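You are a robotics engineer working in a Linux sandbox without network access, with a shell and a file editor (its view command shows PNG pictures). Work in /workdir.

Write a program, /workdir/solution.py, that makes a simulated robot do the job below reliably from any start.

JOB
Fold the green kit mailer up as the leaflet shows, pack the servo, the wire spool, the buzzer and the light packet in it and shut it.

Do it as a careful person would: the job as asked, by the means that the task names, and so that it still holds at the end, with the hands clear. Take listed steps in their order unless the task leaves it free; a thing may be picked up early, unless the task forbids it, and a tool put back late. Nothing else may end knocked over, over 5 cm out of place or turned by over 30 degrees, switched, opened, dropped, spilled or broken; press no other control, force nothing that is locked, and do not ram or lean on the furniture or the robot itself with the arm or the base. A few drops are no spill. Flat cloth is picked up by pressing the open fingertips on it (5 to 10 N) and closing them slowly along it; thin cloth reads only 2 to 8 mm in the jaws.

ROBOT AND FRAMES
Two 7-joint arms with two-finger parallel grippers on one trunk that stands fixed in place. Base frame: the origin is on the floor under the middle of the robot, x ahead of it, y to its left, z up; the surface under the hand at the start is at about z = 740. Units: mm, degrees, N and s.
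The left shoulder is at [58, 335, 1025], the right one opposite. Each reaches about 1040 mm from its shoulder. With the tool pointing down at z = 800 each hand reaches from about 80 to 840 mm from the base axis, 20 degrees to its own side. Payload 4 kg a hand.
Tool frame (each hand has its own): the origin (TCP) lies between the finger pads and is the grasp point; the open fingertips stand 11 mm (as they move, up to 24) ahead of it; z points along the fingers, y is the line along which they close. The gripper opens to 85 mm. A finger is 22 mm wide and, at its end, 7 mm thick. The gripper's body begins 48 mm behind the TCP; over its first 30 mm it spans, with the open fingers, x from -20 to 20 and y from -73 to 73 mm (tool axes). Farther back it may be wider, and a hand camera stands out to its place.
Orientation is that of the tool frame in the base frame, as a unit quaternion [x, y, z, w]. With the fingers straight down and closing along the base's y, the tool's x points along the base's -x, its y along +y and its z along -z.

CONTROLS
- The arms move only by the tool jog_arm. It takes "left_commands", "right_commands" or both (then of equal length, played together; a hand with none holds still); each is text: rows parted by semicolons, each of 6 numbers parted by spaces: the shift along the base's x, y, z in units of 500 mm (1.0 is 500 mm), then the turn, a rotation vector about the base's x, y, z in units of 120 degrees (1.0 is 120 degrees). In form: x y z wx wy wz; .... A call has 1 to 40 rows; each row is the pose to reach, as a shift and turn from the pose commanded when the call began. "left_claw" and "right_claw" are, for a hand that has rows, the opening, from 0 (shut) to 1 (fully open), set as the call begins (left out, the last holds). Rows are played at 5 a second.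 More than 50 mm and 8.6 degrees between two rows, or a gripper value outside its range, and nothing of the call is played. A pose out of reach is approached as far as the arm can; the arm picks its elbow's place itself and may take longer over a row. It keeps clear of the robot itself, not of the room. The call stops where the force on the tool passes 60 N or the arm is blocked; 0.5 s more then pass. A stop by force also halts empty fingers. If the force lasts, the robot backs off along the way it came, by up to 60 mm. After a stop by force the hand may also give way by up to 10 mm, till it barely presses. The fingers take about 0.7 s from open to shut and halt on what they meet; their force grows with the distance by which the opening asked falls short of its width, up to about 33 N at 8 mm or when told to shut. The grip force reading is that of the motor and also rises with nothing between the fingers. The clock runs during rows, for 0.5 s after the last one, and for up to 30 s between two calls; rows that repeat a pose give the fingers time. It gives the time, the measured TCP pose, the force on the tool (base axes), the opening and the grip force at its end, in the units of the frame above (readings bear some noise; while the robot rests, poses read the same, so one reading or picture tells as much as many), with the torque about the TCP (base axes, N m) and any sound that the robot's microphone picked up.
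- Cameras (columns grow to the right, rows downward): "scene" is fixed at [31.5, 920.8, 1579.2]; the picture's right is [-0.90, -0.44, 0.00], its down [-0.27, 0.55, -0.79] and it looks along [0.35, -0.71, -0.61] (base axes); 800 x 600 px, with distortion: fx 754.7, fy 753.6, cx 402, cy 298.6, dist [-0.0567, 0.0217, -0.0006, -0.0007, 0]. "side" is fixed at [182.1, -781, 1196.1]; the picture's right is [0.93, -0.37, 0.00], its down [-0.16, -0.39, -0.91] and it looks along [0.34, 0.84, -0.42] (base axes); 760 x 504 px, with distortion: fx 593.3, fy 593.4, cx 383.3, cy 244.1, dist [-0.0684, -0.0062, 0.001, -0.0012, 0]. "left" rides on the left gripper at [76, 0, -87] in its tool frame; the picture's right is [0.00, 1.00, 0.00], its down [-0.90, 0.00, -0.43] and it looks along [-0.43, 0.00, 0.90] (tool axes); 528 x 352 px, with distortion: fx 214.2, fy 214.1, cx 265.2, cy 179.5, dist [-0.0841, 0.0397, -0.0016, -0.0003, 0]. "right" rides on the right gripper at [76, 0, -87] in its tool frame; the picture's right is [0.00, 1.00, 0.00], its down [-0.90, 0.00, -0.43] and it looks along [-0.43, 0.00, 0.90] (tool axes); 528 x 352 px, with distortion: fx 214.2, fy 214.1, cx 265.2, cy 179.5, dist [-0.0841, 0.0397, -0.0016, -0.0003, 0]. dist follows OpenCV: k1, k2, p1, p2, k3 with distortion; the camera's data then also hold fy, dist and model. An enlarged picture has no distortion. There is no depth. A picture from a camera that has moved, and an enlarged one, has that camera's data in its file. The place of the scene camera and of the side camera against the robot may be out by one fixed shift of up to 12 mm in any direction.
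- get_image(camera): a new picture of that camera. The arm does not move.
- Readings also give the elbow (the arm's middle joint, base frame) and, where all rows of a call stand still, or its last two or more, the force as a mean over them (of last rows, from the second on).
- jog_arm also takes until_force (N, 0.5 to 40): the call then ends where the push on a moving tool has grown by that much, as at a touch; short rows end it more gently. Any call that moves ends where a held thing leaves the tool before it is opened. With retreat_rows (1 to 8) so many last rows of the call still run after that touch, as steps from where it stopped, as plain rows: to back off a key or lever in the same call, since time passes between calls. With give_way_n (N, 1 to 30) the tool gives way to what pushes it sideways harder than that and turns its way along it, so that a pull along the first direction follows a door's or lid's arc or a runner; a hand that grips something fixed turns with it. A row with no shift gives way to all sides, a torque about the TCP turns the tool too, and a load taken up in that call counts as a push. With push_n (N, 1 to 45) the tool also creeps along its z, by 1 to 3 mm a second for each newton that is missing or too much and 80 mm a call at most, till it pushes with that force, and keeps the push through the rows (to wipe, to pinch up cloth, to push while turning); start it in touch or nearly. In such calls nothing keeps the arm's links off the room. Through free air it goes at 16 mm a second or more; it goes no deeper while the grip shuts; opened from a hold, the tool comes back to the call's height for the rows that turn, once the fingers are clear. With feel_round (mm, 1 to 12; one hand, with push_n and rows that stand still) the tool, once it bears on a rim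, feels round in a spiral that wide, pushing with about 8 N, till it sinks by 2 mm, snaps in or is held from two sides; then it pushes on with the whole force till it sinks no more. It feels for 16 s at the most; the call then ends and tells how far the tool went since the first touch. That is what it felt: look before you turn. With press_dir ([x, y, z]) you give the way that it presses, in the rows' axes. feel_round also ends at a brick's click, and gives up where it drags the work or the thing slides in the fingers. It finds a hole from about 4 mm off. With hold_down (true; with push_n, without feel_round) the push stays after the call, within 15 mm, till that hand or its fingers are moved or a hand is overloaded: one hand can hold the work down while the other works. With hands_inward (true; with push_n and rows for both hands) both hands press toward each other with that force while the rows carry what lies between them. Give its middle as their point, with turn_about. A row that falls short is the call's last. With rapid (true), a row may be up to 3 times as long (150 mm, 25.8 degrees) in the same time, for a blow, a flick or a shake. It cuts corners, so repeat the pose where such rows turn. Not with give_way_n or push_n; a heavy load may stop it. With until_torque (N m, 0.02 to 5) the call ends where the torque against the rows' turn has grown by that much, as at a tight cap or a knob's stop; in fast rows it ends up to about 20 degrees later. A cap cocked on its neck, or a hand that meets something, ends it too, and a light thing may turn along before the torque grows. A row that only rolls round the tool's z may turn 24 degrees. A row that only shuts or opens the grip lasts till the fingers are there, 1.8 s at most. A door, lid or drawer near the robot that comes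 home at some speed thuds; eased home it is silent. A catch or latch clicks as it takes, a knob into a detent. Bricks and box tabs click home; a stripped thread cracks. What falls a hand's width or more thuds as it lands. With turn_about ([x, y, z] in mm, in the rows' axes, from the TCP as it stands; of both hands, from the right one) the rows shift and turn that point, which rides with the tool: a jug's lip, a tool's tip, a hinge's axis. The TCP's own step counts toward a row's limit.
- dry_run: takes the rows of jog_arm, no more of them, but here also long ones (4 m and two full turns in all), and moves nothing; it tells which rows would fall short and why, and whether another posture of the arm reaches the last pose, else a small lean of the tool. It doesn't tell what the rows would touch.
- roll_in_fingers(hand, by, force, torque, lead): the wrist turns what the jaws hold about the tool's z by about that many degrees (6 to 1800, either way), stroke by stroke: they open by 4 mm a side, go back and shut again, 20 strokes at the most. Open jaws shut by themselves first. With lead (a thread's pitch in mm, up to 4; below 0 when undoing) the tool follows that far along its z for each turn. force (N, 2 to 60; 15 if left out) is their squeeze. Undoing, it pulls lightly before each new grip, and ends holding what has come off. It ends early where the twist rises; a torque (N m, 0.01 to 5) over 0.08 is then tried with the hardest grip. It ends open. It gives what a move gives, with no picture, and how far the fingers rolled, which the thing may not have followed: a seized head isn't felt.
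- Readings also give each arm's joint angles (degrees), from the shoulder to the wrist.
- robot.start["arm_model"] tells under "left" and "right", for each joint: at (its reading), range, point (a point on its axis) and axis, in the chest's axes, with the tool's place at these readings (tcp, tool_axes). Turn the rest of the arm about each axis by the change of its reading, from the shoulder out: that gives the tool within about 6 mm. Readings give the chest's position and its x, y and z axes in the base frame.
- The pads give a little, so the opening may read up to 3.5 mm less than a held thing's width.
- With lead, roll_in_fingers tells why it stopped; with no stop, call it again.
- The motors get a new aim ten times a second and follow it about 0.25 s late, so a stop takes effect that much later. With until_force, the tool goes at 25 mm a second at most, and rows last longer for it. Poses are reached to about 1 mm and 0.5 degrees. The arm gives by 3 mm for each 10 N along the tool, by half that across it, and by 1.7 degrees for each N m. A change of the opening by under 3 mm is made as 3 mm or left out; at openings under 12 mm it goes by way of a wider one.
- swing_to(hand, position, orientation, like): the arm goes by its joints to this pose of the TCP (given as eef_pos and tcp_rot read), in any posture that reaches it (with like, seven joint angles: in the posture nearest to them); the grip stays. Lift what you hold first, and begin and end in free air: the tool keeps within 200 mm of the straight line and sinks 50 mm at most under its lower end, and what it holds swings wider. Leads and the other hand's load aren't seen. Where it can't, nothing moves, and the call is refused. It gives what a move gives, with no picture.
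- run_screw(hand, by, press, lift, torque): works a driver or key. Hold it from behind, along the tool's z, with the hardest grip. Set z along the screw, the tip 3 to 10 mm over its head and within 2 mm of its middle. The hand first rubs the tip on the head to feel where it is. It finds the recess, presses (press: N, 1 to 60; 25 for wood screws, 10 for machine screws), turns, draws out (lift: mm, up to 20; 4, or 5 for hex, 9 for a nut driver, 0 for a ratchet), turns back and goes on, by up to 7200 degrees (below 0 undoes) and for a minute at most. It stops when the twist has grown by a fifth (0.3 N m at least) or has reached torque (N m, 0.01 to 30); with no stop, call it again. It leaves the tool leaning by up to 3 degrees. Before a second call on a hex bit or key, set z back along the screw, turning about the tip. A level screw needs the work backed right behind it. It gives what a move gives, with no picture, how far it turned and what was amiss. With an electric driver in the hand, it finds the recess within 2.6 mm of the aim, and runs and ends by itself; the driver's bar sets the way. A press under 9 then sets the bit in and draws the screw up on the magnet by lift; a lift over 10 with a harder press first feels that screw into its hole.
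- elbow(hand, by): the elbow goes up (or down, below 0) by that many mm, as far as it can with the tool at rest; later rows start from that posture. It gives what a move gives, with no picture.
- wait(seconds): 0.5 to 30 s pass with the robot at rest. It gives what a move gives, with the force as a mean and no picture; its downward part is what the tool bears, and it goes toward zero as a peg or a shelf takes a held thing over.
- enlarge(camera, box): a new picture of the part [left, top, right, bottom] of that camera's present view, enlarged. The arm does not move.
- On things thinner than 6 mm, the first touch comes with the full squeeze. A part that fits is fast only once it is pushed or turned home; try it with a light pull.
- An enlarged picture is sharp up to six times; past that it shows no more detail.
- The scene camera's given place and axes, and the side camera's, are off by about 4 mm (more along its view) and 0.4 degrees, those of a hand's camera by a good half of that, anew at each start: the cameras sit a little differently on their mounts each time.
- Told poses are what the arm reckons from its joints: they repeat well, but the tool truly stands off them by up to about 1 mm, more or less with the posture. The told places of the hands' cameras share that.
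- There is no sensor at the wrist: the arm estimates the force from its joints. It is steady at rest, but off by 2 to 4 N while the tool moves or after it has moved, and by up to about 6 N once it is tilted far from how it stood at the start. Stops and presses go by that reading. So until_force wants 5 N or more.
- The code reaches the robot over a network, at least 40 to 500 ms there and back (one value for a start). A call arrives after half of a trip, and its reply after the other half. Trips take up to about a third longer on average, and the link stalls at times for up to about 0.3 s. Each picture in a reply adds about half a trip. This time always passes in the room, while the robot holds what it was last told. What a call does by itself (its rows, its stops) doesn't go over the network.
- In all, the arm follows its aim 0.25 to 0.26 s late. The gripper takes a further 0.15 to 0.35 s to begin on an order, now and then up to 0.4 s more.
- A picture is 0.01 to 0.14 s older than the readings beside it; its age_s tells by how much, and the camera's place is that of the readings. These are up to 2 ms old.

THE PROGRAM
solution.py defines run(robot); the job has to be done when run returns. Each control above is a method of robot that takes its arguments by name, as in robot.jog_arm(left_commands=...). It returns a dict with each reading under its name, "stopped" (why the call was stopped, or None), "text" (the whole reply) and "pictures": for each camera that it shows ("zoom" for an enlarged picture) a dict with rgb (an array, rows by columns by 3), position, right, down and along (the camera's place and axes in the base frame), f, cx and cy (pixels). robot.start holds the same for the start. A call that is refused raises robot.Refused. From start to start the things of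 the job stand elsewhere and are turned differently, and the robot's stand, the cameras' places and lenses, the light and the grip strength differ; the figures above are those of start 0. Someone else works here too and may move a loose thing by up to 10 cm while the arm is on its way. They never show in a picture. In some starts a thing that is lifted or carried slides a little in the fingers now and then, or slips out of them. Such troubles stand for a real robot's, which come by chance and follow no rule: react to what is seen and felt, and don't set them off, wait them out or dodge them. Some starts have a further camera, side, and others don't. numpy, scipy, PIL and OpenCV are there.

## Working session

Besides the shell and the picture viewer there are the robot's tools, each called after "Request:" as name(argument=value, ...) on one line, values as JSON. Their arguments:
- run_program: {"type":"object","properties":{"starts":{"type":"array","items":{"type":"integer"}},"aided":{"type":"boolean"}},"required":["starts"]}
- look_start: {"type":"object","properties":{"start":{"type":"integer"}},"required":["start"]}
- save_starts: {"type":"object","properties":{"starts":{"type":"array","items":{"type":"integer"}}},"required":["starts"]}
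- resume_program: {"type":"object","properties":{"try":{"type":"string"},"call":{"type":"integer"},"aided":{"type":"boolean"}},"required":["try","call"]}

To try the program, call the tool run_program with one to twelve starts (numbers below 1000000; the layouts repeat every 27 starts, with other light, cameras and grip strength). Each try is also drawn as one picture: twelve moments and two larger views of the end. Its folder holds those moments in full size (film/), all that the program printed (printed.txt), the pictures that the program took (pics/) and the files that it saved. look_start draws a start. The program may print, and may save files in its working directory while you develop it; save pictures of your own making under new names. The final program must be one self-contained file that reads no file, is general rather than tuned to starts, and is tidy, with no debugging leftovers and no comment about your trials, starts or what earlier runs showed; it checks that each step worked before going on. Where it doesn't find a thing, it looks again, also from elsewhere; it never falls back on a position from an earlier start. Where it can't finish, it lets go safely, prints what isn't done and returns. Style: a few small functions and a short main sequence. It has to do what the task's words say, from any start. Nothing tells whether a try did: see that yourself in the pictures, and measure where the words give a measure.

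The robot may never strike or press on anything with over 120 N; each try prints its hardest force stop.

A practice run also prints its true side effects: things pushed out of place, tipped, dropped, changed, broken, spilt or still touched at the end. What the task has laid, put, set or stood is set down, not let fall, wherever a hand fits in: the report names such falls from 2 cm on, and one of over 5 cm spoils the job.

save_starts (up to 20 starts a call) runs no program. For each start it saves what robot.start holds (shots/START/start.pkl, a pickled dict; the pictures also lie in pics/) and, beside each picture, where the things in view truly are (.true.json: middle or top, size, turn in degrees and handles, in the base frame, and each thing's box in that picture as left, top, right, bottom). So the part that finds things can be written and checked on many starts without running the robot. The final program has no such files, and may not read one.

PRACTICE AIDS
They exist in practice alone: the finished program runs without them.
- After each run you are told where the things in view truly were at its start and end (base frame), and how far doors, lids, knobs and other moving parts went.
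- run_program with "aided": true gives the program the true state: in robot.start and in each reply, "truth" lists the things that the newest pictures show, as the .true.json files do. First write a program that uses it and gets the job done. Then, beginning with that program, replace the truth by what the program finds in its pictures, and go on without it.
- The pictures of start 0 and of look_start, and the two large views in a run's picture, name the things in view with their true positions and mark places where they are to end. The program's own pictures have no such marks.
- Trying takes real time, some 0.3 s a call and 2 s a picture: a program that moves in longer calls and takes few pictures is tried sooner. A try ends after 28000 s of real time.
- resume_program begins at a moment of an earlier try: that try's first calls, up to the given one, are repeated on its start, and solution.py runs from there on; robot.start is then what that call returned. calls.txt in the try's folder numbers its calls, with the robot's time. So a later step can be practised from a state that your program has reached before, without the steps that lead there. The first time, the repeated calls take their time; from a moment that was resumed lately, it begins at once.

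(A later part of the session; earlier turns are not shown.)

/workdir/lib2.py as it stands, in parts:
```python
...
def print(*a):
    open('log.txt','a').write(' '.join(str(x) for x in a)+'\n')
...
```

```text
truly, parts that move: green kit mailer right lid wing turns from 90 (shut) to 0 (open) degrees: 0 at the start, -0.6 to 161.3 on the way, 93.3 at the end; green kit mailer right back ear turns from 90 (shut) to 0 (open) degrees: 0 at the start, -67.7 to 145.3 on the way, 89.5 at the end; green kit mailer left lid wing turns from 90 (shut) to 0 (open) degrees: 0 at the start, 0 to 156.4 on the way, 89.9 at the end; green kit mailer right inner wall turns from 90 (shut) to 0 (open) degrees: 0 at the start, 0 to 111.1 on the way, 90.6 at the end; green kit mailer right wall top turns from 90 (shut) to 0 (open) degrees: 0 at the start, -0.4 to 90.9 on the way, 88.8 at the end; green kit mailer left back ear turns from 90 (shut) to 0 (open) degrees: 0 at the start, -67.7 to 143.9 on the way, 89.5 at the end; green kit mailer right outer wall turns from 90 (shut) to 0 (open) degrees: -0 at the start, -0.1 to 90.4 on the way, 89.6 at the end; green kit mailer lid turns from 90 (shut) to 0 (open) degrees: -0 at the start, -11.4 to 91.2 on the way, 91.2 at the end
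The mailer is folded, packed and shut.

start 129: the program ran to its end; ended at 1129 s after 408 calls; force stops 0; side effects: none; picture: runs/051_start129/film.png
truly, at the start (base frame, mm): green kit mailer middle [352.0, 9.0, 741.0], turned -94.0 degrees; servo middle [385.0, 313.0, 749.0], turned 52.0 degrees; green kit mailer inside top [356.0, 8.0, 743.0], turned -94.0 degrees; wire spool middle [552.0, 303.0, 750.0], turned -97.0 degrees; buzzer middle [523.0, -250.0, 748.0], turned -92.0 degrees; light packet middle [384.0, -303.0, 749.0], turned -77.0 degrees; green kit mailer left back ear middle [446.0, 122.0, 741.0], turned to 0.0 degrees (shut 90.0, open 0.0); green kit mailer left inner wall middle [365.0, 207.0, 741.0], turned to 0.0 degrees (shut 90.0, open 0.0); green kit mailer left lid wing middle [534.0, 107.0, 741.0], turned to 0.0 degrees (shut 90.0, open 0.0); green kit mailer left wall top middle [363.0, 173.0, 741.0], turned to 0.0 degrees (shut 90.0, open 0.0); green kit mailer right lid wing middle [519.0, -113.0, 741.0], turned to 0.0 degrees (shut 90.0, open 0.0); green kit mailer right back ear middle [430.0, -117.0, 741.0], turned to 0.0 degrees (shut 90.0, open 0.0); green kit mailer left outer wall middle [361.0, 138.0, 741.0], turned to -0.0 degrees (shut 90.0, open 0.0); green kit mailer right inner wall middle [338.0, -190.0, 741.0], turned to 0.0 degrees (shut 90.0, open 0.0); leaflet middle [736.0, 81.0, 873.0], turned -82.0 degrees; green kit mailer right wall top middle [341.0, -156.0, 741.0], turned to 0.0 degrees (shut 90.0, open 0.0)
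truly, at the end (base frame, mm): green kit mailer middle [456.0, -11.0, 741.0], turned -89.0 degrees; servo middle [483.0, -44.0, 752.0], turned -91.0 degrees; green kit mailer inside top [460.0, -11.0, 743.0], turned -89.0 degrees; wire spool middle [484.0, 18.0, 753.0], turned -98.0 degrees; buzzer middle [432.0, 35.0, 751.0], turned -9.0 degrees; light packet middle [432.0, -33.0, 752.0], turned -90.0 degrees; green kit mailer right wall top middle [457.0, -106.0, 805.0], turned to 87.4 degrees (shut 90.0, open 0.0); green kit mailer left wall top middle [455.0, 84.0, 804.0], turned to 93.1 degrees (shut 90.0, open 0.0); green kit mailer right outer wall middle [457.0, -109.0, 773.0], turned to 89.6 degrees (shut 90.0, open 0.0); green kit mailer left outer wall middle [455.0, 88.0, 773.0], turned to 89.6 degrees (shut 90.0, open 0.0); green kit mailer left front ear middle [423.0, 84.0, 772.0], turned to 89.5 degrees (shut 90.0, open 0.0); green kit mailer right front ear middle [426.0, -106.0, 772.0], turned to 89.5 degrees (shut 90.0, open 0.0); green kit mailer right inner wall middle [457.0, -102.0, 774.0], turned to 91.9 degrees (shut 90.0, open 0.0); green kit mailer left inner wall middle [455.0, 81.0, 773.0], turned to 86.3 degrees (shut 90.0, open 0.0); green kit mailer right lid wing middle [458.0, -97.0, 779.0], turned to 92.7 degrees (shut 90.0, open 0.0); green kit mailer left lid wing middle [456.0, 75.0, 779.0], turned to 92.8 degrees (shut 90.0, open 0.0)
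truly, parts that move: green kit mailer left back ear turns from 90 (shut) to 0 (open) degrees: 0 at the start, -69.5 to 146.5 on the way, 89.5 at the end; green kit mailer left inner wall turns from 90 (shut) to 0 (open) degrees: 0 at the start, 0 to 107.8 on the way, 86.3 at the end; green kit mailer left lid wing turns from 90 (shut) to 0 (open) degrees: 0 at the start, 0 to 160.5 on the way, 92.8 at the end; green kit mailer left wall top turns from 90 (shut) to 0 (open) degrees: 0 at the start, -0.6 to 99.1 on the way, 93.1 at the end; green kit mailer right lid wing turns from 90 (shut) to 0 (open) degrees: 0 at the start, -0.4 to 160.3 on the way, 92.7 at the end; green kit mailer right back ear turns from 90 (shut) to 0 (open) degrees: 0 at the start, -69.5 to 145 on the way, 89.5 at the end; green kit mailer left outer wall turns from 90 (shut) to 0 (open) degrees: -0 at the start, -0.1 to 90.4 on the way, 89.6 at the end; green kit mailer right inner wall turns from 90 (shut) to 0 (open) degrees: 0 at the start, 0 to 110.9 on the way, 91.9 at the end
Trouble: the buzzer slipped
The mailer is folded, packed and shut.

start 130: the program ran to its end; ended at 984 s after 374 calls; force stops 0; side effects: none; picture: runs/051_start130/film.png
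truly, at the start (base frame, mm): green kit mailer middle [352.0, 72.0, 741.0], turned -111.0 degrees; servo middle [407.0, 387.0, 749.0], turned -40.0 degrees; green kit mailer inside top [355.0, 71.0, 743.0], turned -111.0 degrees; wire spool middle [582.0, 264.0, 750.0], turned -17.0 degrees; buzzer middle [500.0, -290.0, 748.0], turned 38.0 degrees; light packet middle [618.0, -210.0, 749.0], turned 161.0 degrees; green kit mailer right lid wing middle [476.0, -93.0, 741.0], turned to 0.0 degrees (shut 90.0, open 0.0); green kit mailer left inner wall middle [422.0, 258.0, 741.0], turned to 0.0 degrees (shut 90.0, open 0.0); green kit mailer left wall top middle [410.0, 226.0, 741.0], turned to 0.0 degrees (shut 90.0, open 0.0); green kit mailer right back ear middle [390.0, -71.0, 741.0], turned to 0.0 degrees (shut 90.0, open 0.0); green kit mailer tuck flap middle [592.0, -19.0, 741.0], turned to -0.0 degrees (shut 90.0, open 0.0); green kit mailer left outer wall middle [398.0, 194.0, 741.0], turned to -0.0 degrees (shut 90.0, open 0.0); green kit mailer lid middle [515.0, 10.0, 741.0], turned to -0.0 degrees (shut 90.0, open 0.0); green kit mailer left back ear middle [475.0, 153.0, 741.0], turned to 0.0 degrees (shut 90.0, open 0.0); green kit mailer left front ear middle [313.0, 215.0, 741.0], turned to -0.0 degrees (shut 90.0, open 0.0); green kit mailer back wall middle [434.0, 41.0, 741.0], turned to -0.0 degrees (shut 90.0, open 0.0)
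truly, at the end (base frame, mm): green kit mailer middle [453.0, -1.0, 741.0], turned -89.0 degrees; servo middle [480.0, -35.0, 752.0], turned -88.0 degrees; green kit mailer inside top [457.0, -1.0, 743.0], turned -89.0 degrees; wire spool middle [480.0, 28.0, 753.0], turned -17.0 degrees; buzzer middle [430.0, 44.0, 751.0], turned 41.0 degrees; light packet middle [429.0, -24.0, 752.0], turned -88.0 degrees; green kit mailer right wall top middle [455.0, -97.0, 805.0], turned to 89.5 degrees (shut 90.0, open 0.0); green kit mailer left wall top middle [451.0, 94.0, 804.0], turned to 92.1 degrees (shut 90.0, open 0.0); green kit mailer right outer wall middle [455.0, -100.0, 773.0], turned to 89.6 degrees (shut 90.0, open 0.0); green kit mailer left outer wall middle [451.0, 97.0, 773.0], turned to 89.6 degrees (shut 90.0, open 0.0); green kit mailer right front ear middle [423.0, -97.0, 772.0], turned to 89.5 degrees (shut 90.0, open 0.0); green kit mailer right inner wall middle [455.0, -93.0, 774.0], turned to 89.8 degrees (shut 90.0, open 0.0); green kit mailer left front ear middle [420.0, 93.0, 772.0], turned to 89.5 degrees (shut 90.0, open 0.0); green kit mailer right lid wing middle [456.0, -87.0, 779.0], turned to 93.1 degrees (shut 90.0, open 0.0); green kit mailer right back ear middle [486.0, -96.0, 771.0], turned to 89.5 degrees (shut 90.0, open 0.0); green kit mailer left lid wing middle [453.0, 86.0, 779.0], turned to 90.1 degrees (shut 90.0, open 0.0)
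truly, parts that move: green kit mailer right lid wing turns from 90 (shut) to 0 (open) degrees: 0 at the start, 0 to 160 on the way, 93.1 at the end; green kit mailer left inner wall turns from 90 (shut) to 0 (open) degrees: 0 at the start, 0 to 107.4 on the way, 87.3 at the end; green kit mailer left wall top turns from 90 (shut) to 0 (open) degrees: 0 at the start, -0.6 to 99.2 on the way, 92.1 at the end; green kit mailer right back ear turns from 90 (shut) to 0 (open) degrees: 0 at the start, -68.6 to 145 on the way, 89.5 at the end; green kit mailer tuck flap turns from 90 (shut) to 0 (open) degrees: -0 at the start, -0.1 to 113.4 on the way, 88.4 at the end; green kit mailer left outer wall turns from 90 (shut) to 0 (open) degrees: -0 at the start, -0.1 to 90.4 on the way, 89.6 at the end; green kit mailer lid turns from 90 (shut) to 0 (open) degrees: -0 at the start, -11.9 to 91.2 on the way, 91.2 at the end; green kit mailer left back ear turns from 90 (shut) to 0 (open) degrees: 0 at the start, -68.6 to 144.9 on the way, 89.5 at the end
Trouble: the fingers missed the light packet
The mailer is folded, packed and shut.

start 131: the program ran to its end; ended at 892 s after 367 calls; force stops 0; side effects: none; picture: runs/051_start131/film.png
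truly, at the start (base frame, mm): green kit mailer middle [318.0, -18.0, 741.0], turned -111.0 degrees; servo middle [575.0, 197.0, 749.0], turned -4.0 degrees; green kit mailer inside top [321.0, -20.0, 743.0], turned -111.0 degrees; wire spool middle [296.0, 299.0, 750.0], turned -121.0 degrees; buzzer middle [328.0, -304.0, 748.0], turned 166.0 degrees; light packet middle [446.0, -396.0, 749.0], turned -147.0 degrees; green kit mailer right lid wing middle [440.0, -185.0, 741.0], turned to 0.0 degrees (shut 90.0, open 0.0); green kit mailer left inner wall middle [391.0, 167.0, 741.0], turned to 0.0 degrees (shut 90.0, open 0.0); green kit mailer left back ear middle [442.0, 62.0, 741.0], turned to 0.0 degrees (shut 90.0, open 0.0); green kit mailer left wall top middle [378.0, 135.0, 741.0], turned to 0.0 degrees (shut 90.0, open 0.0); green kit mailer left lid wing middle [521.0, 20.0, 741.0], turned to 0.0 degrees (shut 90.0, open 0.0); green kit mailer left outer wall middle [365.0, 103.0, 741.0], turned to -0.0 degrees (shut 90.0, open 0.0); green kit mailer right back ear middle [354.0, -161.0, 741.0], turned to 0.0 degrees (shut 90.0, open 0.0); green kit mailer tuck flap middle [557.0, -112.0, 741.0], turned to -0.0 degrees (shut 90.0, open 0.0); green kit mailer lid middle [480.0, -82.0, 741.0], turned to -0.0 degrees (shut 90.0, open 0.0); leaflet middle [750.0, -123.0, 873.0], turned -93.0 degrees
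truly, at the end (base frame, mm): green kit mailer middle [456.0, 1.0, 741.0], turned -88.0 degrees; servo middle [484.0, -32.0, 752.0], turned -88.0 degrees; green kit mailer inside top [460.0, 1.0, 743.0], turned -88.0 degrees; wire spool middle [482.0, 31.0, 753.0], turned -118.0 degrees; buzzer middle [433.0, 47.0, 751.0], turned 172.0 degrees; light packet middle [435.0, -22.0, 752.0], turned -89.0 degrees; green kit mailer right wall top middle [460.0, -94.0, 805.0], turned to 86.4 degrees (shut 90.0, open 0.0); green kit mailer left wall top middle [453.0, 96.0, 804.0], turned to 93.0 degrees (shut 90.0, open 0.0); green kit mailer right outer wall middle [460.0, -98.0, 773.0], turned to 89.6 degrees (shut 90.0, open 0.0); green kit mailer left outer wall middle [453.0, 99.0, 773.0], turned to 89.6 degrees (shut 90.0, open 0.0); green kit mailer right front ear middle [428.0, -95.0, 772.0], turned to 89.5 degrees (shut 90.0, open 0.0); green kit mailer right inner wall middle [460.0, -90.0, 774.0], turned to 93.0 degrees (shut 90.0, open 0.0); green kit mailer right lid wing middle [461.0, -85.0, 779.0], turned to 91.9 degrees (shut 90.0, open 0.0); green kit mailer left front ear middle [421.0, 95.0, 772.0], turned to 89.5 degrees (shut 90.0, open 0.0); green kit mailer left lid wing middle [454.0, 88.0, 779.0], turned to 90.3 degrees (shut 90.0, open 0.0); green kit mailer left inner wall middle [453.0, 92.0, 773.0], turned to 86.4 degrees (shut 90.0, open 0.0)
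truly, parts that move: green kit mailer right lid wing turns from 90 (shut) to 0 (open) degrees: 0 at the start, -0.8 to 159.4 on the way, 91.9 at the end; green kit mailer left inner wall turns from 90 (shut) to 0 (open) degrees: 0 at the start, 0 to 106 on the way, 86.4 at the end; green kit mailer left back ear turns from 90 (shut) to 0 (open) degrees: 0 at the start, -66 to 144.6 on the way, 89.5 at the end; green kit mailer left wall top turns from 90 (shut) to 0 (open) degrees: 0 at the start, -0.5 to 98.8 on the way, 93 at the end; green kit mailer left lid wing turns from 90 (shut) to 0 (open) degrees: 0 at the start, 0 to 155.9 on the way, 90.3 at the end; green kit mailer left outer wall turns from 90 (shut) to 0 (open) degrees: -0 at the start, -0.1 to 90.4 on the way, 89.6 at the end; green kit mailer right back ear turns from 90 (shut) to 0 (open) degrees: 0 at the start, -66 to 144 on the way, 89.5 at the end; green kit mailer tuck flap turns from 90 (shut) to 0 (open) degrees: -0 at the start, -0 to 107.2 on the way, 88.4 at the end
The mailer is folded, packed and shut.

start 132: the program ran to its end; ended at 975 s after 389 calls; force stops 0; side effects: none; picture: runs/051_start132/film.png
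truly, at the start (base frame, mm): green kit mailer middle [317.0, 10.0, 741.0], turned -89.0 degrees; servo middle [415.0, 286.0, 749.0], turned 97.0 degrees; green kit mailer inside top [321.0, 11.0, 743.0], turned -89.0 degrees; wire spool middle [531.0, 265.0, 750.0], turned -140.0 degrees; buzzer middle [606.0, -196.0, 748.0], turned 93.0 degrees; light packet middle [487.0, -267.0, 749.0], turned 116.0 degrees; green kit mailer right back ear middle [405.0, -108.0, 741.0], turned to 0.0 degrees (shut 90.0, open 0.0); green kit mailer right lid wing middle [493.0, -97.0, 741.0], turned to 0.0 degrees (shut 90.0, open 0.0); green kit mailer right wall top middle [319.0, -154.0, 741.0], turned to 0.0 degrees (shut 90.0, open 0.0); green kit mailer right outer wall middle [318.0, -120.0, 741.0], turned to -0.0 degrees (shut 90.0, open 0.0); green kit mailer right inner wall middle [319.0, -189.0, 741.0], turned to 0.0 degrees (shut 90.0, open 0.0); green kit mailer back wall middle [405.0, 12.0, 741.0], turned to -0.0 degrees (shut 90.0, open 0.0); green kit mailer lid middle [491.0, 13.0, 741.0], turned to -0.0 degrees (shut 90.0, open 0.0); green kit mailer left lid wing middle [490.0, 123.0, 741.0], turned to 0.0 degrees (shut 90.0, open 0.0); green kit mailer left back ear middle [402.0, 132.0, 741.0], turned to 0.0 degrees (shut 90.0, open 0.0); green kit mailer left inner wall middle [314.0, 210.0, 741.0], turned to 0.0 degrees (shut 90.0, open 0.0)
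truly, at the end (base frame, mm): green kit mailer middle [455.0, -3.0, 741.0], turned -90.0 degrees; servo middle [483.0, -39.0, 752.0], turned 92.0 degrees; green kit mailer inside top [459.0, -3.0, 743.0], turned -90.0 degrees; wire spool middle [483.0, 24.0, 753.0], turned -138.0 degrees; buzzer middle [429.0, 39.0, 751.0], turned 95.0 degrees; light packet middle [430.0, -24.0, 752.0], turned 90.0 degrees; green kit mailer right wall top middle [455.0, -98.0, 804.0], turned to 92.0 degrees (shut 90.0, open 0.0); green kit mailer left wall top middle [455.0, 92.0, 804.0], turned to 92.9 degrees (shut 90.0, open 0.0); green kit mailer right outer wall middle [455.0, -101.0, 773.0], turned to 89.6 degrees (shut 90.0, open 0.0); green kit mailer left outer wall middle [455.0, 96.0, 773.0], turned to 89.6 degrees (shut 90.0, open 0.0); green kit mailer right front ear middle [423.0, -98.0, 772.0], turned to 89.5 degrees (shut 90.0, open 0.0); green kit mailer right inner wall middle [455.0, -94.0, 773.0], turned to 87.4 degrees (shut 90.0, open 0.0); green kit mailer right lid wing middle [456.0, -89.0, 779.0], turned to 92.8 degrees (shut 90.0, open 0.0); green kit mailer right back ear middle [486.0, -98.0, 771.0], turned to 89.5 degrees (shut 90.0, open 0.0); green kit mailer left front ear middle [423.0, 92.0, 772.0], turned to 89.5 degrees (shut 90.0, open 0.0); green kit mailer left inner wall middle [455.0, 88.0, 773.0], turned to 86.4 degrees (shut 90.0, open 0.0)
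truly, parts that move: green kit mailer right back ear turns from 90 (shut) to 0 (open) degrees: 0 at the start, -73.4 to 146.2 on the way, 89.5 at the end; green kit mailer right lid wing turns from 90 (shut) to 0 (open) degrees: 0 at the start, 0 to 159.4 on the way, 92.8 at the end; green kit mailer right wall top turns from 90 (shut) to 0 (open) degrees: 0 at the start, -0.5 to 94.1 on the way, 92 at the end; green kit mailer right outer wall turns from 90 (shut) to 0 (open) degrees: -0 at the start, -0.1 to 90.5 on the way, 89.6 at the end; green kit mailer right inner wall turns from 90 (shut) to 0 (open) degrees: 0 at the start, 0 to 109.8 on the way, 87.4 at the end; green kit mailer back wall turns from 90 (shut) to 0 (open) degrees: -0 at the start, -0 to 160.9 on the way, 91.1 at the end; green kit mailer lid turns from 90 (shut) to 0 (open) degrees: -0 at the start, -14.3 to 91.2 on the way, 91.2 at the end; green kit mailer left lid wing turns from 90 (shut) to 0 (open) degrees: 0 at the start, 0 to 157.8 on the way, 91.2 at the end
The mailer is folded, packed and shut.

start 134: the program ran to its end; ended at 930 s after 374 calls; force stops 0; side effects: none; picture: runs/051_start134/film.png
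truly, at the start (base frame, mm): green kit mailer middle [404.0, 3.0, 741.0], turned -61.0 degrees; servo middle [472.0, 264.0, 749.0], turned -29.0 degrees; green kit mailer inside top [408.0, 5.0, 743.0], turned -61.0 degrees; wire spool middle [606.0, 259.0, 750.0], turned -7.0 degrees; buzzer middle [425.0, -317.0, 748.0], turned 151.0 degrees; light packet middle [667.0, -195.0, 749.0], turned -107.0 degrees; green kit mailer right inner wall middle [500.0, -172.0, 741.0], turned to 0.0 degrees (shut 90.0, open 0.0); green kit mailer right wall top middle [483.0, -142.0, 741.0], turned to 0.0 degrees (shut 90.0, open 0.0); green kit mailer left lid wing middle [505.0, 184.0, 741.0], turned to 0.0 degrees (shut 90.0, open 0.0); green kit mailer right outer wall middle [467.0, -111.0, 741.0], turned to -0.0 degrees (shut 90.0, open 0.0); green kit mailer right front ear middle [386.0, -144.0, 741.0], turned to -0.0 degrees (shut 90.0, open 0.0); green kit mailer left back ear middle [423.0, 150.0, 741.0], turned to 0.0 degrees (shut 90.0, open 0.0); green kit mailer right back ear middle [538.0, -61.0, 741.0], turned to 0.0 degrees (shut 90.0, open 0.0); green kit mailer left inner wall middle [309.0, 178.0, 741.0], turned to 0.0 degrees (shut 90.0, open 0.0); green kit mailer left wall top middle [325.0, 148.0, 741.0], turned to 0.0 degrees (shut 90.0, open 0.0); green kit mailer lid middle [557.0, 87.0, 741.0], turned to -0.0 degrees (shut 90.0, open 0.0)
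truly, at the end (base frame, mm): green kit mailer middle [452.0, -8.0, 741.0], turned -91.0 degrees; servo middle [478.0, -43.0, 752.0], turned -90.0 degrees; green kit mailer inside top [456.0, -8.0, 743.0], turned -91.0 degrees; wire spool middle [480.0, 20.0, 753.0], turned -10.0 degrees; buzzer middle [430.0, 38.0, 751.0], turned 150.0 degrees; light packet middle [427.0, -30.0, 752.0], turned -92.0 degrees; green kit mailer left wall top middle [454.0, 87.0, 804.0], turned to 94.8 degrees (shut 90.0, open 0.0); green kit mailer right wall top middle [450.0, -103.0, 805.0], turned to 87.0 degrees (shut 90.0, open 0.0); green kit mailer left outer wall middle [454.0, 91.0, 773.0], turned to 89.6 degrees (shut 90.0, open 0.0); green kit mailer right outer wall middle [450.0, -106.0, 773.0], turned to 89.6 degrees (shut 90.0, open 0.0); green kit mailer left front ear middle [422.0, 88.0, 772.0], turned to 89.5 degrees (shut 90.0, open 0.0); green kit mailer left inner wall middle [454.0, 84.0, 773.0], turned to 85.4 degrees (shut 90.0, open 0.0); green kit mailer left lid wing middle [455.0, 79.0, 779.0], turned to 91.1 degrees (shut 90.0, open 0.0); green kit mailer right inner wall middle [450.0, -99.0, 774.0], turned to 92.3 degrees (shut 90.0, open 0.0); green kit mailer left back ear middle [485.0, 87.0, 771.0], turned to 89.5 degrees (shut 90.0, open 0.0); green kit mailer right front ear middle [418.0, -102.0, 772.0], turned to 89.5 degrees (shut 90.0, open 0.0)
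truly, parts that move: green kit mailer right inner wall turns from 90 (shut) to 0 (open) degrees: 0 at the start, 0 to 110.5 on the way, 92.3 at the end; green kit mailer right wall top turns from 90 (shut) to 0 (open) degrees: 0 at the start, -0.3 to 89.9 on the way, 87 at the end; green kit mailer left lid wing turns from 90 (shut) to 0 (open) degrees: 0 at the start, 0 to 157.4 on the way, 91.1 at the end; green kit mailer right outer wall turns from 90 (shut) to 0 (open) degrees: -0 at the start, -0.1 to 90.4 on the way, 89.6 at the end; green kit mailer right front ear turns from 90 (shut) to 0 (open) degrees: -0 at the start, -53.5 to 144.7 on the way, 89.5 at the end; green kit mailer left back ear turns from 90 (shut) to 0 (open) degrees: 0 at the start, -67.5 to 144.4 on the way, 89.5 at the end; green kit mailer right back ear turns from 90 (shut) to 0 (open) degrees: 0 at the start, -67.5 to 142.2 on the way, 89.5 at the end; green kit mailer left inner wall turns from 90 (shut) to 0 (open) degrees: 0 at the start, 0 to 107.9 on the way, 85.4 at the end
Trouble: the servo slipped
The mailer is folded, packed and shut.

start 109: the program ran to its end; ended at 861 s after 370 calls; force stops 0; side effects: none; picture: runs/051_start109/film.png
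truly, at the start (base frame, mm): green kit mailer middle [321.0, -24.0, 741.0], turned -64.0 degrees; servo middle [312.0, 317.0, 749.0], turned 172.0 degrees; green kit mailer inside top [325.0, -22.0, 743.0], turned -64.0 degrees; wire spool middle [492.0, 276.0, 750.0], turned -35.0 degrees; buzzer middle [459.0, -379.0, 748.0], turned -138.0 degrees; light packet middle [334.0, -411.0, 749.0], turned 178.0 degrees; green kit mailer tuck flap middle [553.0, 87.0, 741.0], turned to -0.0 degrees (shut 90.0, open 0.0); green kit mailer lid middle [479.0, 51.0, 741.0], turned to -0.0 degrees (shut 90.0, open 0.0); green kit mailer left lid wing middle [431.0, 151.0, 741.0], turned to 0.0 degrees (shut 90.0, open 0.0); green kit mailer back wall middle [401.0, 14.0, 741.0], turned to -0.0 degrees (shut 90.0, open 0.0); green kit mailer right inner wall middle [407.0, -204.0, 741.0], turned to 0.0 degrees (shut 90.0, open 0.0); green kit mailer right lid wing middle [527.0, -48.0, 741.0], turned to 0.0 degrees (shut 90.0, open 0.0); green kit mailer left back ear middle [348.0, 121.0, 741.0], turned to 0.0 degrees (shut 90.0, open 0.0); green kit mailer right wall top middle [393.0, -173.0, 741.0], turned to 0.0 degrees (shut 90.0, open 0.0); leaflet middle [751.0, -74.0, 873.0], turned -96.0 degrees; green kit mailer right back ear middle [451.0, -95.0, 741.0], turned to 0.0 degrees (shut 90.0, open 0.0)
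truly, at the end (base frame, mm): green kit mailer middle [455.0, -7.0, 741.0], turned -89.0 degrees; servo middle [483.0, -41.0, 752.0], turned 92.0 degrees; green kit mailer inside top [459.0, -7.0, 743.0], turned -89.0 degrees; wire spool middle [482.0, 21.0, 753.0], turned -35.0 degrees; buzzer middle [432.0, 38.0, 751.0], turned -136.0 degrees; light packet middle [431.0, -30.0, 752.0], turned -91.0 degrees; green kit mailer left wall top middle [454.0, 88.0, 804.0], turned to 91.3 degrees (shut 90.0, open 0.0); green kit mailer right wall top middle [456.0, -102.0, 805.0], turned to 87.5 degrees (shut 90.0, open 0.0); green kit mailer left outer wall middle [454.0, 92.0, 773.0], turned to 89.6 degrees (shut 90.0, open 0.0); green kit mailer right outer wall middle [456.0, -106.0, 773.0], turned to 89.6 degrees (shut 90.0, open 0.0); green kit mailer left front ear middle [422.0, 88.0, 772.0], turned to 89.5 degrees (shut 90.0, open 0.0); green kit mailer right front ear middle [424.0, -102.0, 772.0], turned to 89.5 degrees (shut 90.0, open 0.0); green kit mailer left inner wall middle [454.0, 84.0, 773.0], turned to 88.1 degrees (shut 90.0, open 0.0); green kit mailer right inner wall middle [456.0, -98.0, 774.0], turned to 91.8 degrees (shut 90.0, open 0.0); green kit mailer left lid wing middle [455.0, 79.0, 779.0], turned to 91.8 degrees (shut 90.0, open 0.0); green kit mailer right lid wing middle [457.0, -93.0, 779.0], turned to 92.0 degrees (shut 90.0, open 0.0)
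truly, parts that move: green kit mailer tuck flap turns from 90 (shut) to 0 (open) degrees: -0 at the start, -0.7 to 111.6 on the way, 88.4 at the end; green kit mailer lid turns from 90 (shut) to 0 (open) degrees: -0 at the start, -12.9 to 91.2 on the way, 91.2 at the end; green kit mailer left lid wing turns from 90 (shut) to 0 (open) degrees: 0 at the start, 0 to 159.1 on the way, 91.8 at the end; green kit mailer back wall turns from 90 (shut) to 0 (open) degrees: -0 at the start, -0 to 160.3 on the way, 91.1 at the end; green kit mailer right inner wall turns from 90 (shut) to 0 (open) degrees: 0 at the start, 0 to 106 on the way, 91.8 at the end; green kit mailer right lid wing turns from 90 (shut) to 0 (open) degrees: 0 at the start, -0.2 to 159.1 on the way, 92 at the end; green kit mailer left back ear turns from 90 (shut) to 0 (open) degrees: 0 at the start, -71.3 to 144.1 on the way, 89.5 at the end; green kit mailer right wall top turns from 90 (shut) to 0 (open) degrees: 0 at the start, -0.4 to 89.9 on the way, 87.5 at the end
The mailer is folded, packed and shut.

start 112: the program ran to its end; ended at 875 s after 376 calls; force stops 0; side effects: none; picture: runs/051_start112/film.png
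truly, at the start (base frame, mm): green kit mailer middle [327.0, 8.0, 741.0], turned -84.0 degrees; servo middle [617.0, 330.0, 749.0], turned -37.0 degrees; green kit mailer inside top [331.0, 8.0, 743.0], turned -84.0 degrees; wire spool middle [484.0, 236.0, 750.0], turned -162.0 degrees; buzzer middle [580.0, -191.0, 748.0], turned -55.0 degrees; light packet middle [456.0, -225.0, 749.0], turned 168.0 degrees; green kit mailer left lid wing middle [488.0, 137.0, 741.0], turned to 0.0 degrees (shut 90.0, open 0.0); green kit mailer right lid wing middle [513.0, -82.0, 741.0], turned to 0.0 degrees (shut 90.0, open 0.0); green kit mailer right back ear middle [426.0, -102.0, 741.0], turned to 0.0 degrees (shut 90.0, open 0.0); green kit mailer right inner wall middle [349.0, -190.0, 741.0], turned to 0.0 degrees (shut 90.0, open 0.0); green kit mailer left back ear middle [400.0, 137.0, 741.0], turned to 0.0 degrees (shut 90.0, open 0.0); green kit mailer right wall top middle [345.0, -156.0, 741.0], turned to 0.0 degrees (shut 90.0, open 0.0); green kit mailer right outer wall middle [341.0, -121.0, 741.0], turned to -0.0 degrees (shut 90.0, open 0.0); green kit mailer lid middle [500.0, 27.0, 741.0], turned to -0.0 degrees (shut 90.0, open 0.0); green kit mailer tuck flap middle [582.0, 36.0, 741.0], turned to -0.0 degrees (shut 90.0, open 0.0); green kit mailer left wall top middle [309.0, 172.0, 741.0], turned to 0.0 degrees (shut 90.0, open 0.0)
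truly, at the end (base frame, mm): green kit mailer middle [451.0, -8.0, 741.0], turned -89.0 degrees; servo middle [478.0, -42.0, 752.0], turned -91.0 degrees; green kit mailer inside top [455.0, -8.0, 743.0], turned -89.0 degrees; wire spool middle [477.0, 21.0, 753.0], turned -162.0 degrees; buzzer middle [428.0, 38.0, 751.0], turned -54.0 degrees; light packet middle [427.0, -30.0, 752.0], turned -89.0 degrees; green kit mailer right wall top middle [453.0, -103.0, 805.0], turned to 87.5 degrees (shut 90.0, open 0.0); green kit mailer left wall top middle [449.0, 87.0, 804.0], turned to 93.5 degrees (shut 90.0, open 0.0); green kit mailer right outer wall middle [453.0, -107.0, 773.0], turned to 89.6 degrees (shut 90.0, open 0.0); green kit mailer left outer wall middle [449.0, 90.0, 773.0], turned to 89.6 degrees (shut 90.0, open 0.0); green kit mailer right front ear middle [421.0, -104.0, 772.0], turned to 89.5 degrees (shut 90.0, open 0.0); green kit mailer left front ear middle [418.0, 86.0, 772.0], turned to 89.5 degrees (shut 90.0, open 0.0); green kit mailer right inner wall middle [453.0, -99.0, 774.0], turned to 91.8 degrees (shut 90.0, open 0.0); green kit mailer right lid wing middle [454.0, -94.0, 779.0], turned to 92.0 degrees (shut 90.0, open 0.0); green kit mailer left inner wall middle [449.0, 83.0, 773.0], turned to 85.8 degrees (shut 90.0, open 0.0); green kit mailer left lid wing middle [450.0, 78.0, 779.0], turned to 91.8 degrees (shut 90.0, open 0.0)
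truly, parts that move: green kit mailer left lid wing turns from 90 (shut) to 0 (open) degrees: 0 at the start, 0 to 159.2 on the way, 91.8 at the end; green kit mailer right lid wing turns from 90 (shut) to 0 (open) degrees: 0 at the start, 0 to 158.4 on the way, 92 at the end; green kit mailer right back ear turns from 90 (shut) to 0 (open) degrees: 0 at the start, -68.6 to 142 on the way, 89.5 at the end; green kit mailer right inner wall turns from 90 (shut) to 0 (open) degrees: 0 at the start, 0 to 109.6 on the way, 91.8 at the end; green kit mailer left back ear turns from 90 (shut) to 0 (open) degrees: 0 at the start, -68.6 to 144.9 on the way, 89.5 at the end; green kit mailer right wall top turns from 90 (shut) to 0 (open) degrees: 0 at the start, -0.2 to 88.7 on the way, 87.5 at the end; green kit mailer right outer wall turns from 90 (shut) to 0 (open) degrees: -0 at the start, -0.1 to 90.4 on the way, 89.6 at the end; green kit mailer lid turns from 90 (shut) to 0 (open) degrees: -0 at the start, -12.2 to 91.2 on the way, 91.2 at the end
Trouble: the wire spool has moved
The mailer is folded, packed and shut.

start 115: the program ran to its end; ended at 988 s after 380 calls; force stops 0; side effects: none; picture: runs/051_start115/film.png
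truly, at the start (base frame, mm): green kit mailer middle [362.0, 75.0, 741.0], turned -94.0 degrees; servo middle [482.0, 383.0, 749.0], turned -99.0 degrees; green kit mailer inside top [366.0, 74.0, 743.0], turned -94.0 degrees; wire spool middle [525.0, 263.0, 750.0], turned 125.0 degrees; buzzer middle [394.0, -276.0, 748.0], turned -99.0 degrees; light packet middle [525.0, -252.0, 749.0], turned 5.0 degrees; green kit mailer left back ear middle [456.0, 189.0, 741.0], turned to 0.0 degrees (shut 90.0, open 0.0); green kit mailer left lid wing middle [543.0, 174.0, 741.0], turned to 0.0 degrees (shut 90.0, open 0.0); green kit mailer right lid wing middle [529.0, -46.0, 741.0], turned to 0.0 degrees (shut 90.0, open 0.0); green kit mailer left wall top middle [372.0, 239.0, 741.0], turned to 0.0 degrees (shut 90.0, open 0.0); green kit mailer right back ear middle [441.0, -51.0, 741.0], turned to 0.0 degrees (shut 90.0, open 0.0); green kit mailer left outer wall middle [370.0, 204.0, 741.0], turned to -0.0 degrees (shut 90.0, open 0.0); green kit mailer left inner wall middle [374.0, 273.0, 741.0], turned to 0.0 degrees (shut 90.0, open 0.0); green kit mailer back wall middle [450.0, 69.0, 741.0], turned to -0.0 degrees (shut 90.0, open 0.0); green kit mailer lid middle [536.0, 64.0, 741.0], turned to -0.0 degrees (shut 90.0, open 0.0); green kit mailer right inner wall middle [349.0, -124.0, 741.0], turned to 0.0 degrees (shut 90.0, open 0.0)
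truly, at the end (base frame, mm): green kit mailer middle [451.0, -9.0, 741.0], turned -90.0 degrees; servo middle [476.0, -42.0, 752.0], turned -92.0 degrees; green kit mailer inside top [455.0, -9.0, 743.0], turned -90.0 degrees; wire spool middle [478.0, 21.0, 753.0], turned 125.0 degrees; buzzer middle [429.0, 38.0, 751.0], turned -100.0 degrees; light packet middle [426.0, -31.0, 752.0], turned 88.0 degrees; green kit mailer right wall top middle [451.0, -104.0, 805.0], turned to 85.5 degrees (shut 90.0, open 0.0); green kit mailer left wall top middle [451.0, 87.0, 804.0], turned to 93.4 degrees (shut 90.0, open 0.0); green kit mailer right outer wall middle [451.0, -107.0, 773.0], turned to 89.6 degrees (shut 90.0, open 0.0); green kit mailer left outer wall middle [451.0, 90.0, 773.0], turned to 89.6 degrees (shut 90.0, open 0.0); green kit mailer left front ear middle [420.0, 87.0, 772.0], turned to 89.5 degrees (shut 90.0, open 0.0); green kit mailer right inner wall middle [451.0, -100.0, 774.0], turned to 93.8 degrees (shut 90.0, open 0.0); green kit mailer right front ear middle [419.0, -104.0, 772.0], turned to 89.5 degrees (shut 90.0, open 0.0); green kit mailer left inner wall middle [451.0, 83.0, 773.0], turned to 85.9 degrees (shut 90.0, open 0.0); green kit mailer right lid wing middle [452.0, -95.0, 779.0], turned to 92.7 degrees (shut 90.0, open 0.0); green kit mailer right back ear middle [482.0, -104.0, 771.0], turned to 89.5 degrees (shut 90.0, open 0.0)
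truly, parts that move: green kit mailer left back ear turns from 90 (shut) to 0 (open) degrees: 0 at the start, -68.8 to 143.2 on the way, 89.5 at the end; green kit mailer left lid wing turns from 90 (shut) to 0 (open) degrees: 0 at the start, 0 to 158.8 on the way, 92.3 at the end; green kit mailer right lid wing turns from 90 (shut) to 0 (open) degrees: 0 at the start, 0 to 160 on the way, 92.7 at the end; green kit mailer left wall top turns from 90 (shut) to 0 (open) degrees: 0 at the start, -0.6 to 98.8 on the way, 93.4 at the end; green kit mailer right back ear turns from 90 (shut) to 0 (open) degrees: 0 at the start, -68.8 to 142 on the way, 89.5 at the end; green kit mailer left outer wall turns from 90 (shut) to 0 (open) degrees: -0 at the start, -0.1 to 90.4 on the way, 89.6 at the end; green kit mailer left inner wall turns from 90 (shut) to 0 (open) degrees: 0 at the start, 0 to 111.7 on the way, 85.9 at the end; green kit mailer back wall turns from 90 (shut) to 0 (open) degrees: -0 at the start, -0 to 159.5 on the way, 91.1 at the end
The mailer is folded, packed and shut.

start 120: the program ran to its end; ended at 846 s after 360 calls; force stops 0; side effects: none; picture: runs/051_start120/film.png
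truly, at the start (base frame, mm): green kit mailer middle [398.0, 58.0, 741.0], turned -103.0 degrees; servo middle [615.0, 233.0, 749.0], turned 99.0 degrees; green kit mailer inside top [402.0, 57.0, 743.0], turned -103.0 degrees; wire spool middle [707.0, 226.0, 750.0], turned -161.0 degrees; buzzer middle [545.0, -271.0, 748.0], turned -15.0 degrees; light packet middle [433.0, -435.0, 749.0], turned 167.0 degrees; green kit mailer right lid wing middle [545.0, -87.0, 741.0], turned to 0.0 degrees (shut 90.0, open 0.0); green kit mailer right back ear middle [456.0, -78.0, 741.0], turned to 0.0 degrees (shut 90.0, open 0.0); green kit mailer left outer wall middle [426.0, 185.0, 741.0], turned to -0.0 degrees (shut 90.0, open 0.0); green kit mailer left wall top middle [434.0, 219.0, 741.0], turned to 0.0 degrees (shut 90.0, open 0.0); green kit mailer right inner wall middle [355.0, -136.0, 741.0], turned to 0.0 degrees (shut 90.0, open 0.0); green kit mailer left inner wall middle [441.0, 253.0, 741.0], turned to 0.0 degrees (shut 90.0, open 0.0); green kit mailer left back ear middle [508.0, 157.0, 741.0], turned to 0.0 degrees (shut 90.0, open 0.0); green kit mailer right wall top middle [362.0, -103.0, 741.0], turned to 0.0 degrees (shut 90.0, open 0.0); green kit mailer left front ear middle [339.0, 194.0, 741.0], turned to -0.0 degrees (shut 90.0, open 0.0); green kit mailer right outer wall middle [370.0, -69.0, 741.0], turned to -0.0 degrees (shut 90.0, open 0.0)
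truly, at the end (base frame, mm): green kit mailer middle [453.0, -6.0, 741.0], turned -90.0 degrees; servo middle [484.0, -41.0, 752.0], turned 91.0 degrees; green kit mailer inside top [457.0, -6.0, 743.0], turned -90.0 degrees; wire spool middle [481.0, 22.0, 753.0], turned -160.0 degrees; buzzer middle [429.0, 40.0, 751.0], turned -12.0 degrees; light packet middle [430.0, -28.0, 752.0], turned -90.0 degrees; green kit mailer right wall top middle [453.0, -102.0, 805.0], turned to 87.7 degrees (shut 90.0, open 0.0); green kit mailer left wall top middle [452.0, 89.0, 804.0], turned to 92.9 degrees (shut 90.0, open 0.0); green kit mailer right outer wall middle [453.0, -105.0, 773.0], turned to 89.6 degrees (shut 90.0, open 0.0); green kit mailer left outer wall middle [452.0, 92.0, 773.0], turned to 89.6 degrees (shut 90.0, open 0.0); green kit mailer right front ear middle [422.0, -102.0, 772.0], turned to 89.5 degrees (shut 90.0, open 0.0); green kit mailer left front ear middle [420.0, 89.0, 772.0], turned to 89.5 degrees (shut 90.0, open 0.0); green kit mailer right inner wall middle [453.0, -98.0, 774.0], turned to 91.6 degrees (shut 90.0, open 0.0); green kit mailer right lid wing middle [454.0, -92.0, 779.0], turned to 92.0 degrees (shut 90.0, open 0.0); green kit mailer left inner wall middle [452.0, 85.0, 773.0], turned to 86.4 degrees (shut 90.0, open 0.0); green kit mailer left lid wing middle [453.0, 80.0, 779.0], turned to 90.9 degrees (shut 90.0, open 0.0)
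truly, parts that move: green kit mailer right lid wing turns from 90 (shut) to 0 (open) degrees: 0 at the start, -0.2 to 159.6 on the way, 92 at the end; green kit mailer right back ear turns from 90 (shut) to 0 (open) degrees: 0 at the start, -70.6 to 144.6 on the way, 89.5 at the end; green kit mailer left outer wall turns from 90 (shut) to 0 (open) degrees: -0 at the start, -0.1 to 90.4 on the way, 89.6 at the end; green kit mailer left wall top turns from 90 (shut) to 0 (open) degrees: 0 at the start, -0.6 to 99.1 on the way, 92.9 at the end; green kit mailer right inner wall turns from 90 (shut) to 0 (open) degrees: 0 at the start, 0 to 110.2 on the way, 91.6 at the end; green kit mailer left inner wall turns from 90 (shut) to 0 (open) degrees: 0 at the start, 0 to 110 on the way, 86.4 at the end; green kit mailer left back ear turns from 90 (shut) to 0 (open) degrees: 0 at the start, -70.6 to 144.9 on the way, 89.5 at the end; green kit mailer right wall top turns from 90 (shut) to 0 (open) degrees: 0 at the start, -0.4 to 91.6 on the way, 87.7 at the end
The mailer is folded, packed and shut.
```

View /workdir/runs/051_start129/film.png

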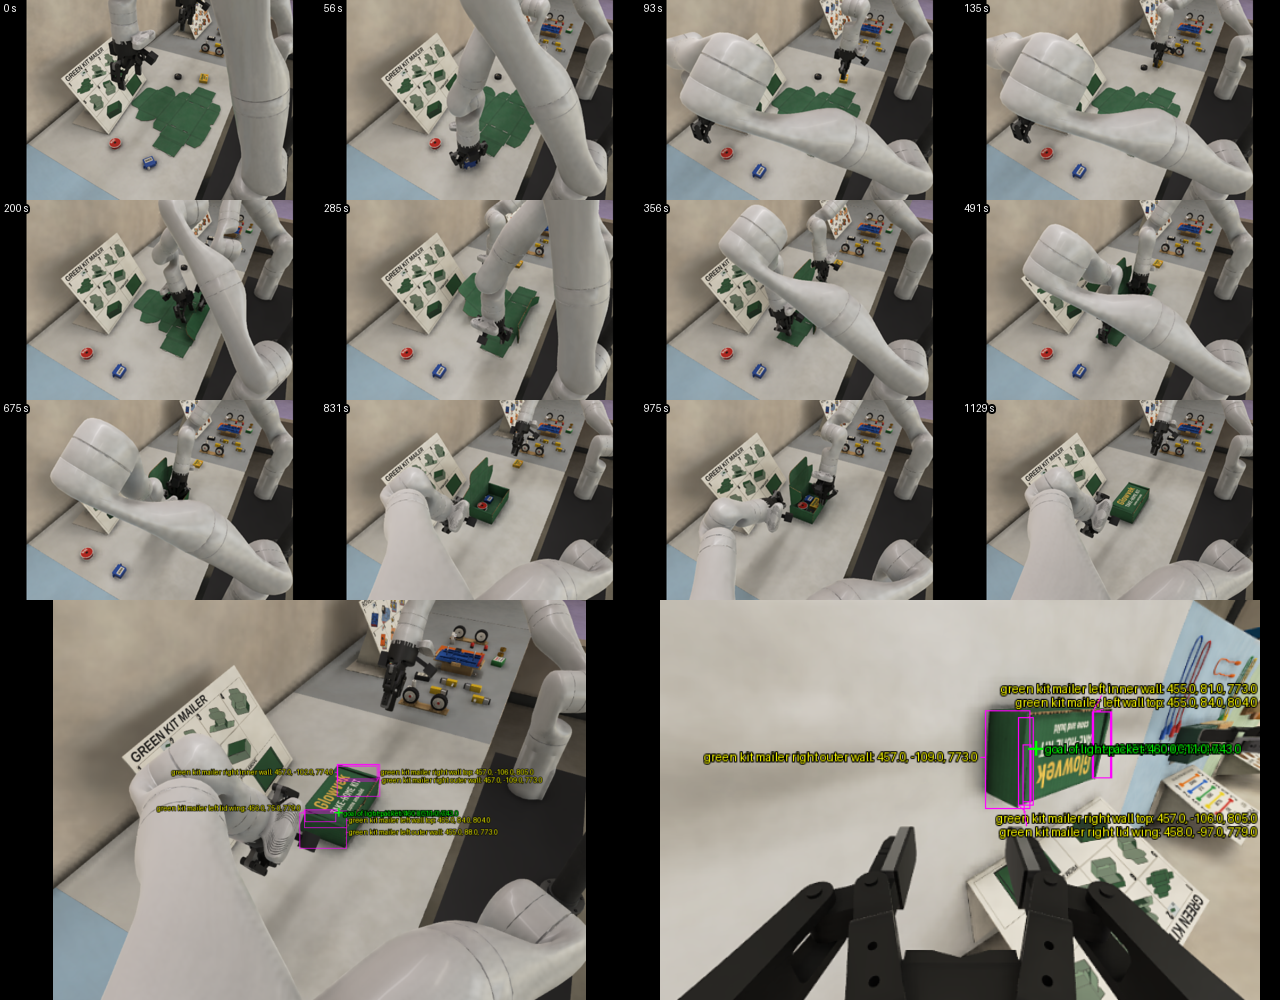

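```bash
cd /workdir && ls runs/051_start129 runs/051_start129/film && ls runs/051_start129/pics | tail -8 && python3 -c "
from PIL import Image
print(Image.open('runs/051_start129/film.png').size)"; cat m2.py
```

```text
runs/051_start129:
calls.txt
film
film.png
pics
printed.txt
solution.py

runs/051_start129/film:
00_0s.png
01_56s.png
02_93s.png
03_135s.png
04_200s.png
05_285s.png
06_356s.png
07_491s.png
08_675s.png
09_831s.png
10_975s.png
11_1129s.png
437_right.json
437_right.png
445_right.json
445_right.png
462_left.json
462_left.png
463_right.json
463_right.png
(1280, 1000)
import sys,cv2,numpy as np,glob
cols=int(sys.argv[1]); w=int(sys.argv[2]); fs=[f for p in sys.argv[3:] for f in sorted(glob.glob(p))]
ims=[]
for f in fs:
    im=cv2.imread(f); im=cv2.resize(im,(w,int(w*im.shape[0]/im.shape[1])),interpolation=cv2.INTER_AREA if im.shape[1]>w else cv2.INTER_CUBIC)
    cv2.putText(im,f.replace('runs/','')[-40:],(3,12),0,0.4,(0,0,255),1); ims.append(im)
h=max(i.shape[0] for i in ims); ims=[np.pad(i,((0,h-i.shape[0]),(0,0),(0,0))) for i in ims]
while len(ims)%cols: ims.append(np.zeros_like(ims[0]))
cv2.imwrite('pics/m.png',np.vstack([np.hstack(ims[i:i+cols]) for i in range(0,len(ims),cols)])); print(len(fs))
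```

```bash
cd /workdir && cat > ends.py <<'E'
import sys,glob,cv2,numpy as np,json
ims=[]
for d in sorted(glob.glob('runs/%s_*'%sys.argv[1])):
    row=[]
    for side in 'left','right':
        f=sorted(glob.glob(d+'/pics/*_%s.png'%side))[-1]; im=cv2.imread(f); b,g,r=im.astype(float).transpose(2,0,1)
        m=((g>1.2*np.maximum(r,b)+3)).astype('u1'); m=cv2.morphologyEx(m,cv2.MORPH_CLOSE,np.ones((7,7)))
        n,l,s,c=cv2.connectedComponentsWithStats(m); k=1+np.argmax(s[1:,4]); x,y=(s[k,:2]+s[k,2:4]/2).astype(int)
        row.append(cv2.resize(cv2.getRectSubPix(im,(140,130),(float(x),float(y))),(224,208),interpolation=cv2.INTER_CUBIC))
    im=np.hstack(row); cv2.putText(im,d.split('start')[-1],(3,16),0,0.6,(0,0,255),2); ims.append(im)
while len(ims)%3: ims.append(np.zeros_like(ims[0]))
cv2.imwrite('pics/m.png',np.vstack([np.hstack(ims[i:i+3]) for i in range(0,len(ims),3)]))
E
python3 ends.py 051; ls pics | grep -i leaf; cmp solution.py runs/051_start129/solution.py && echo same
```

```text
same
```

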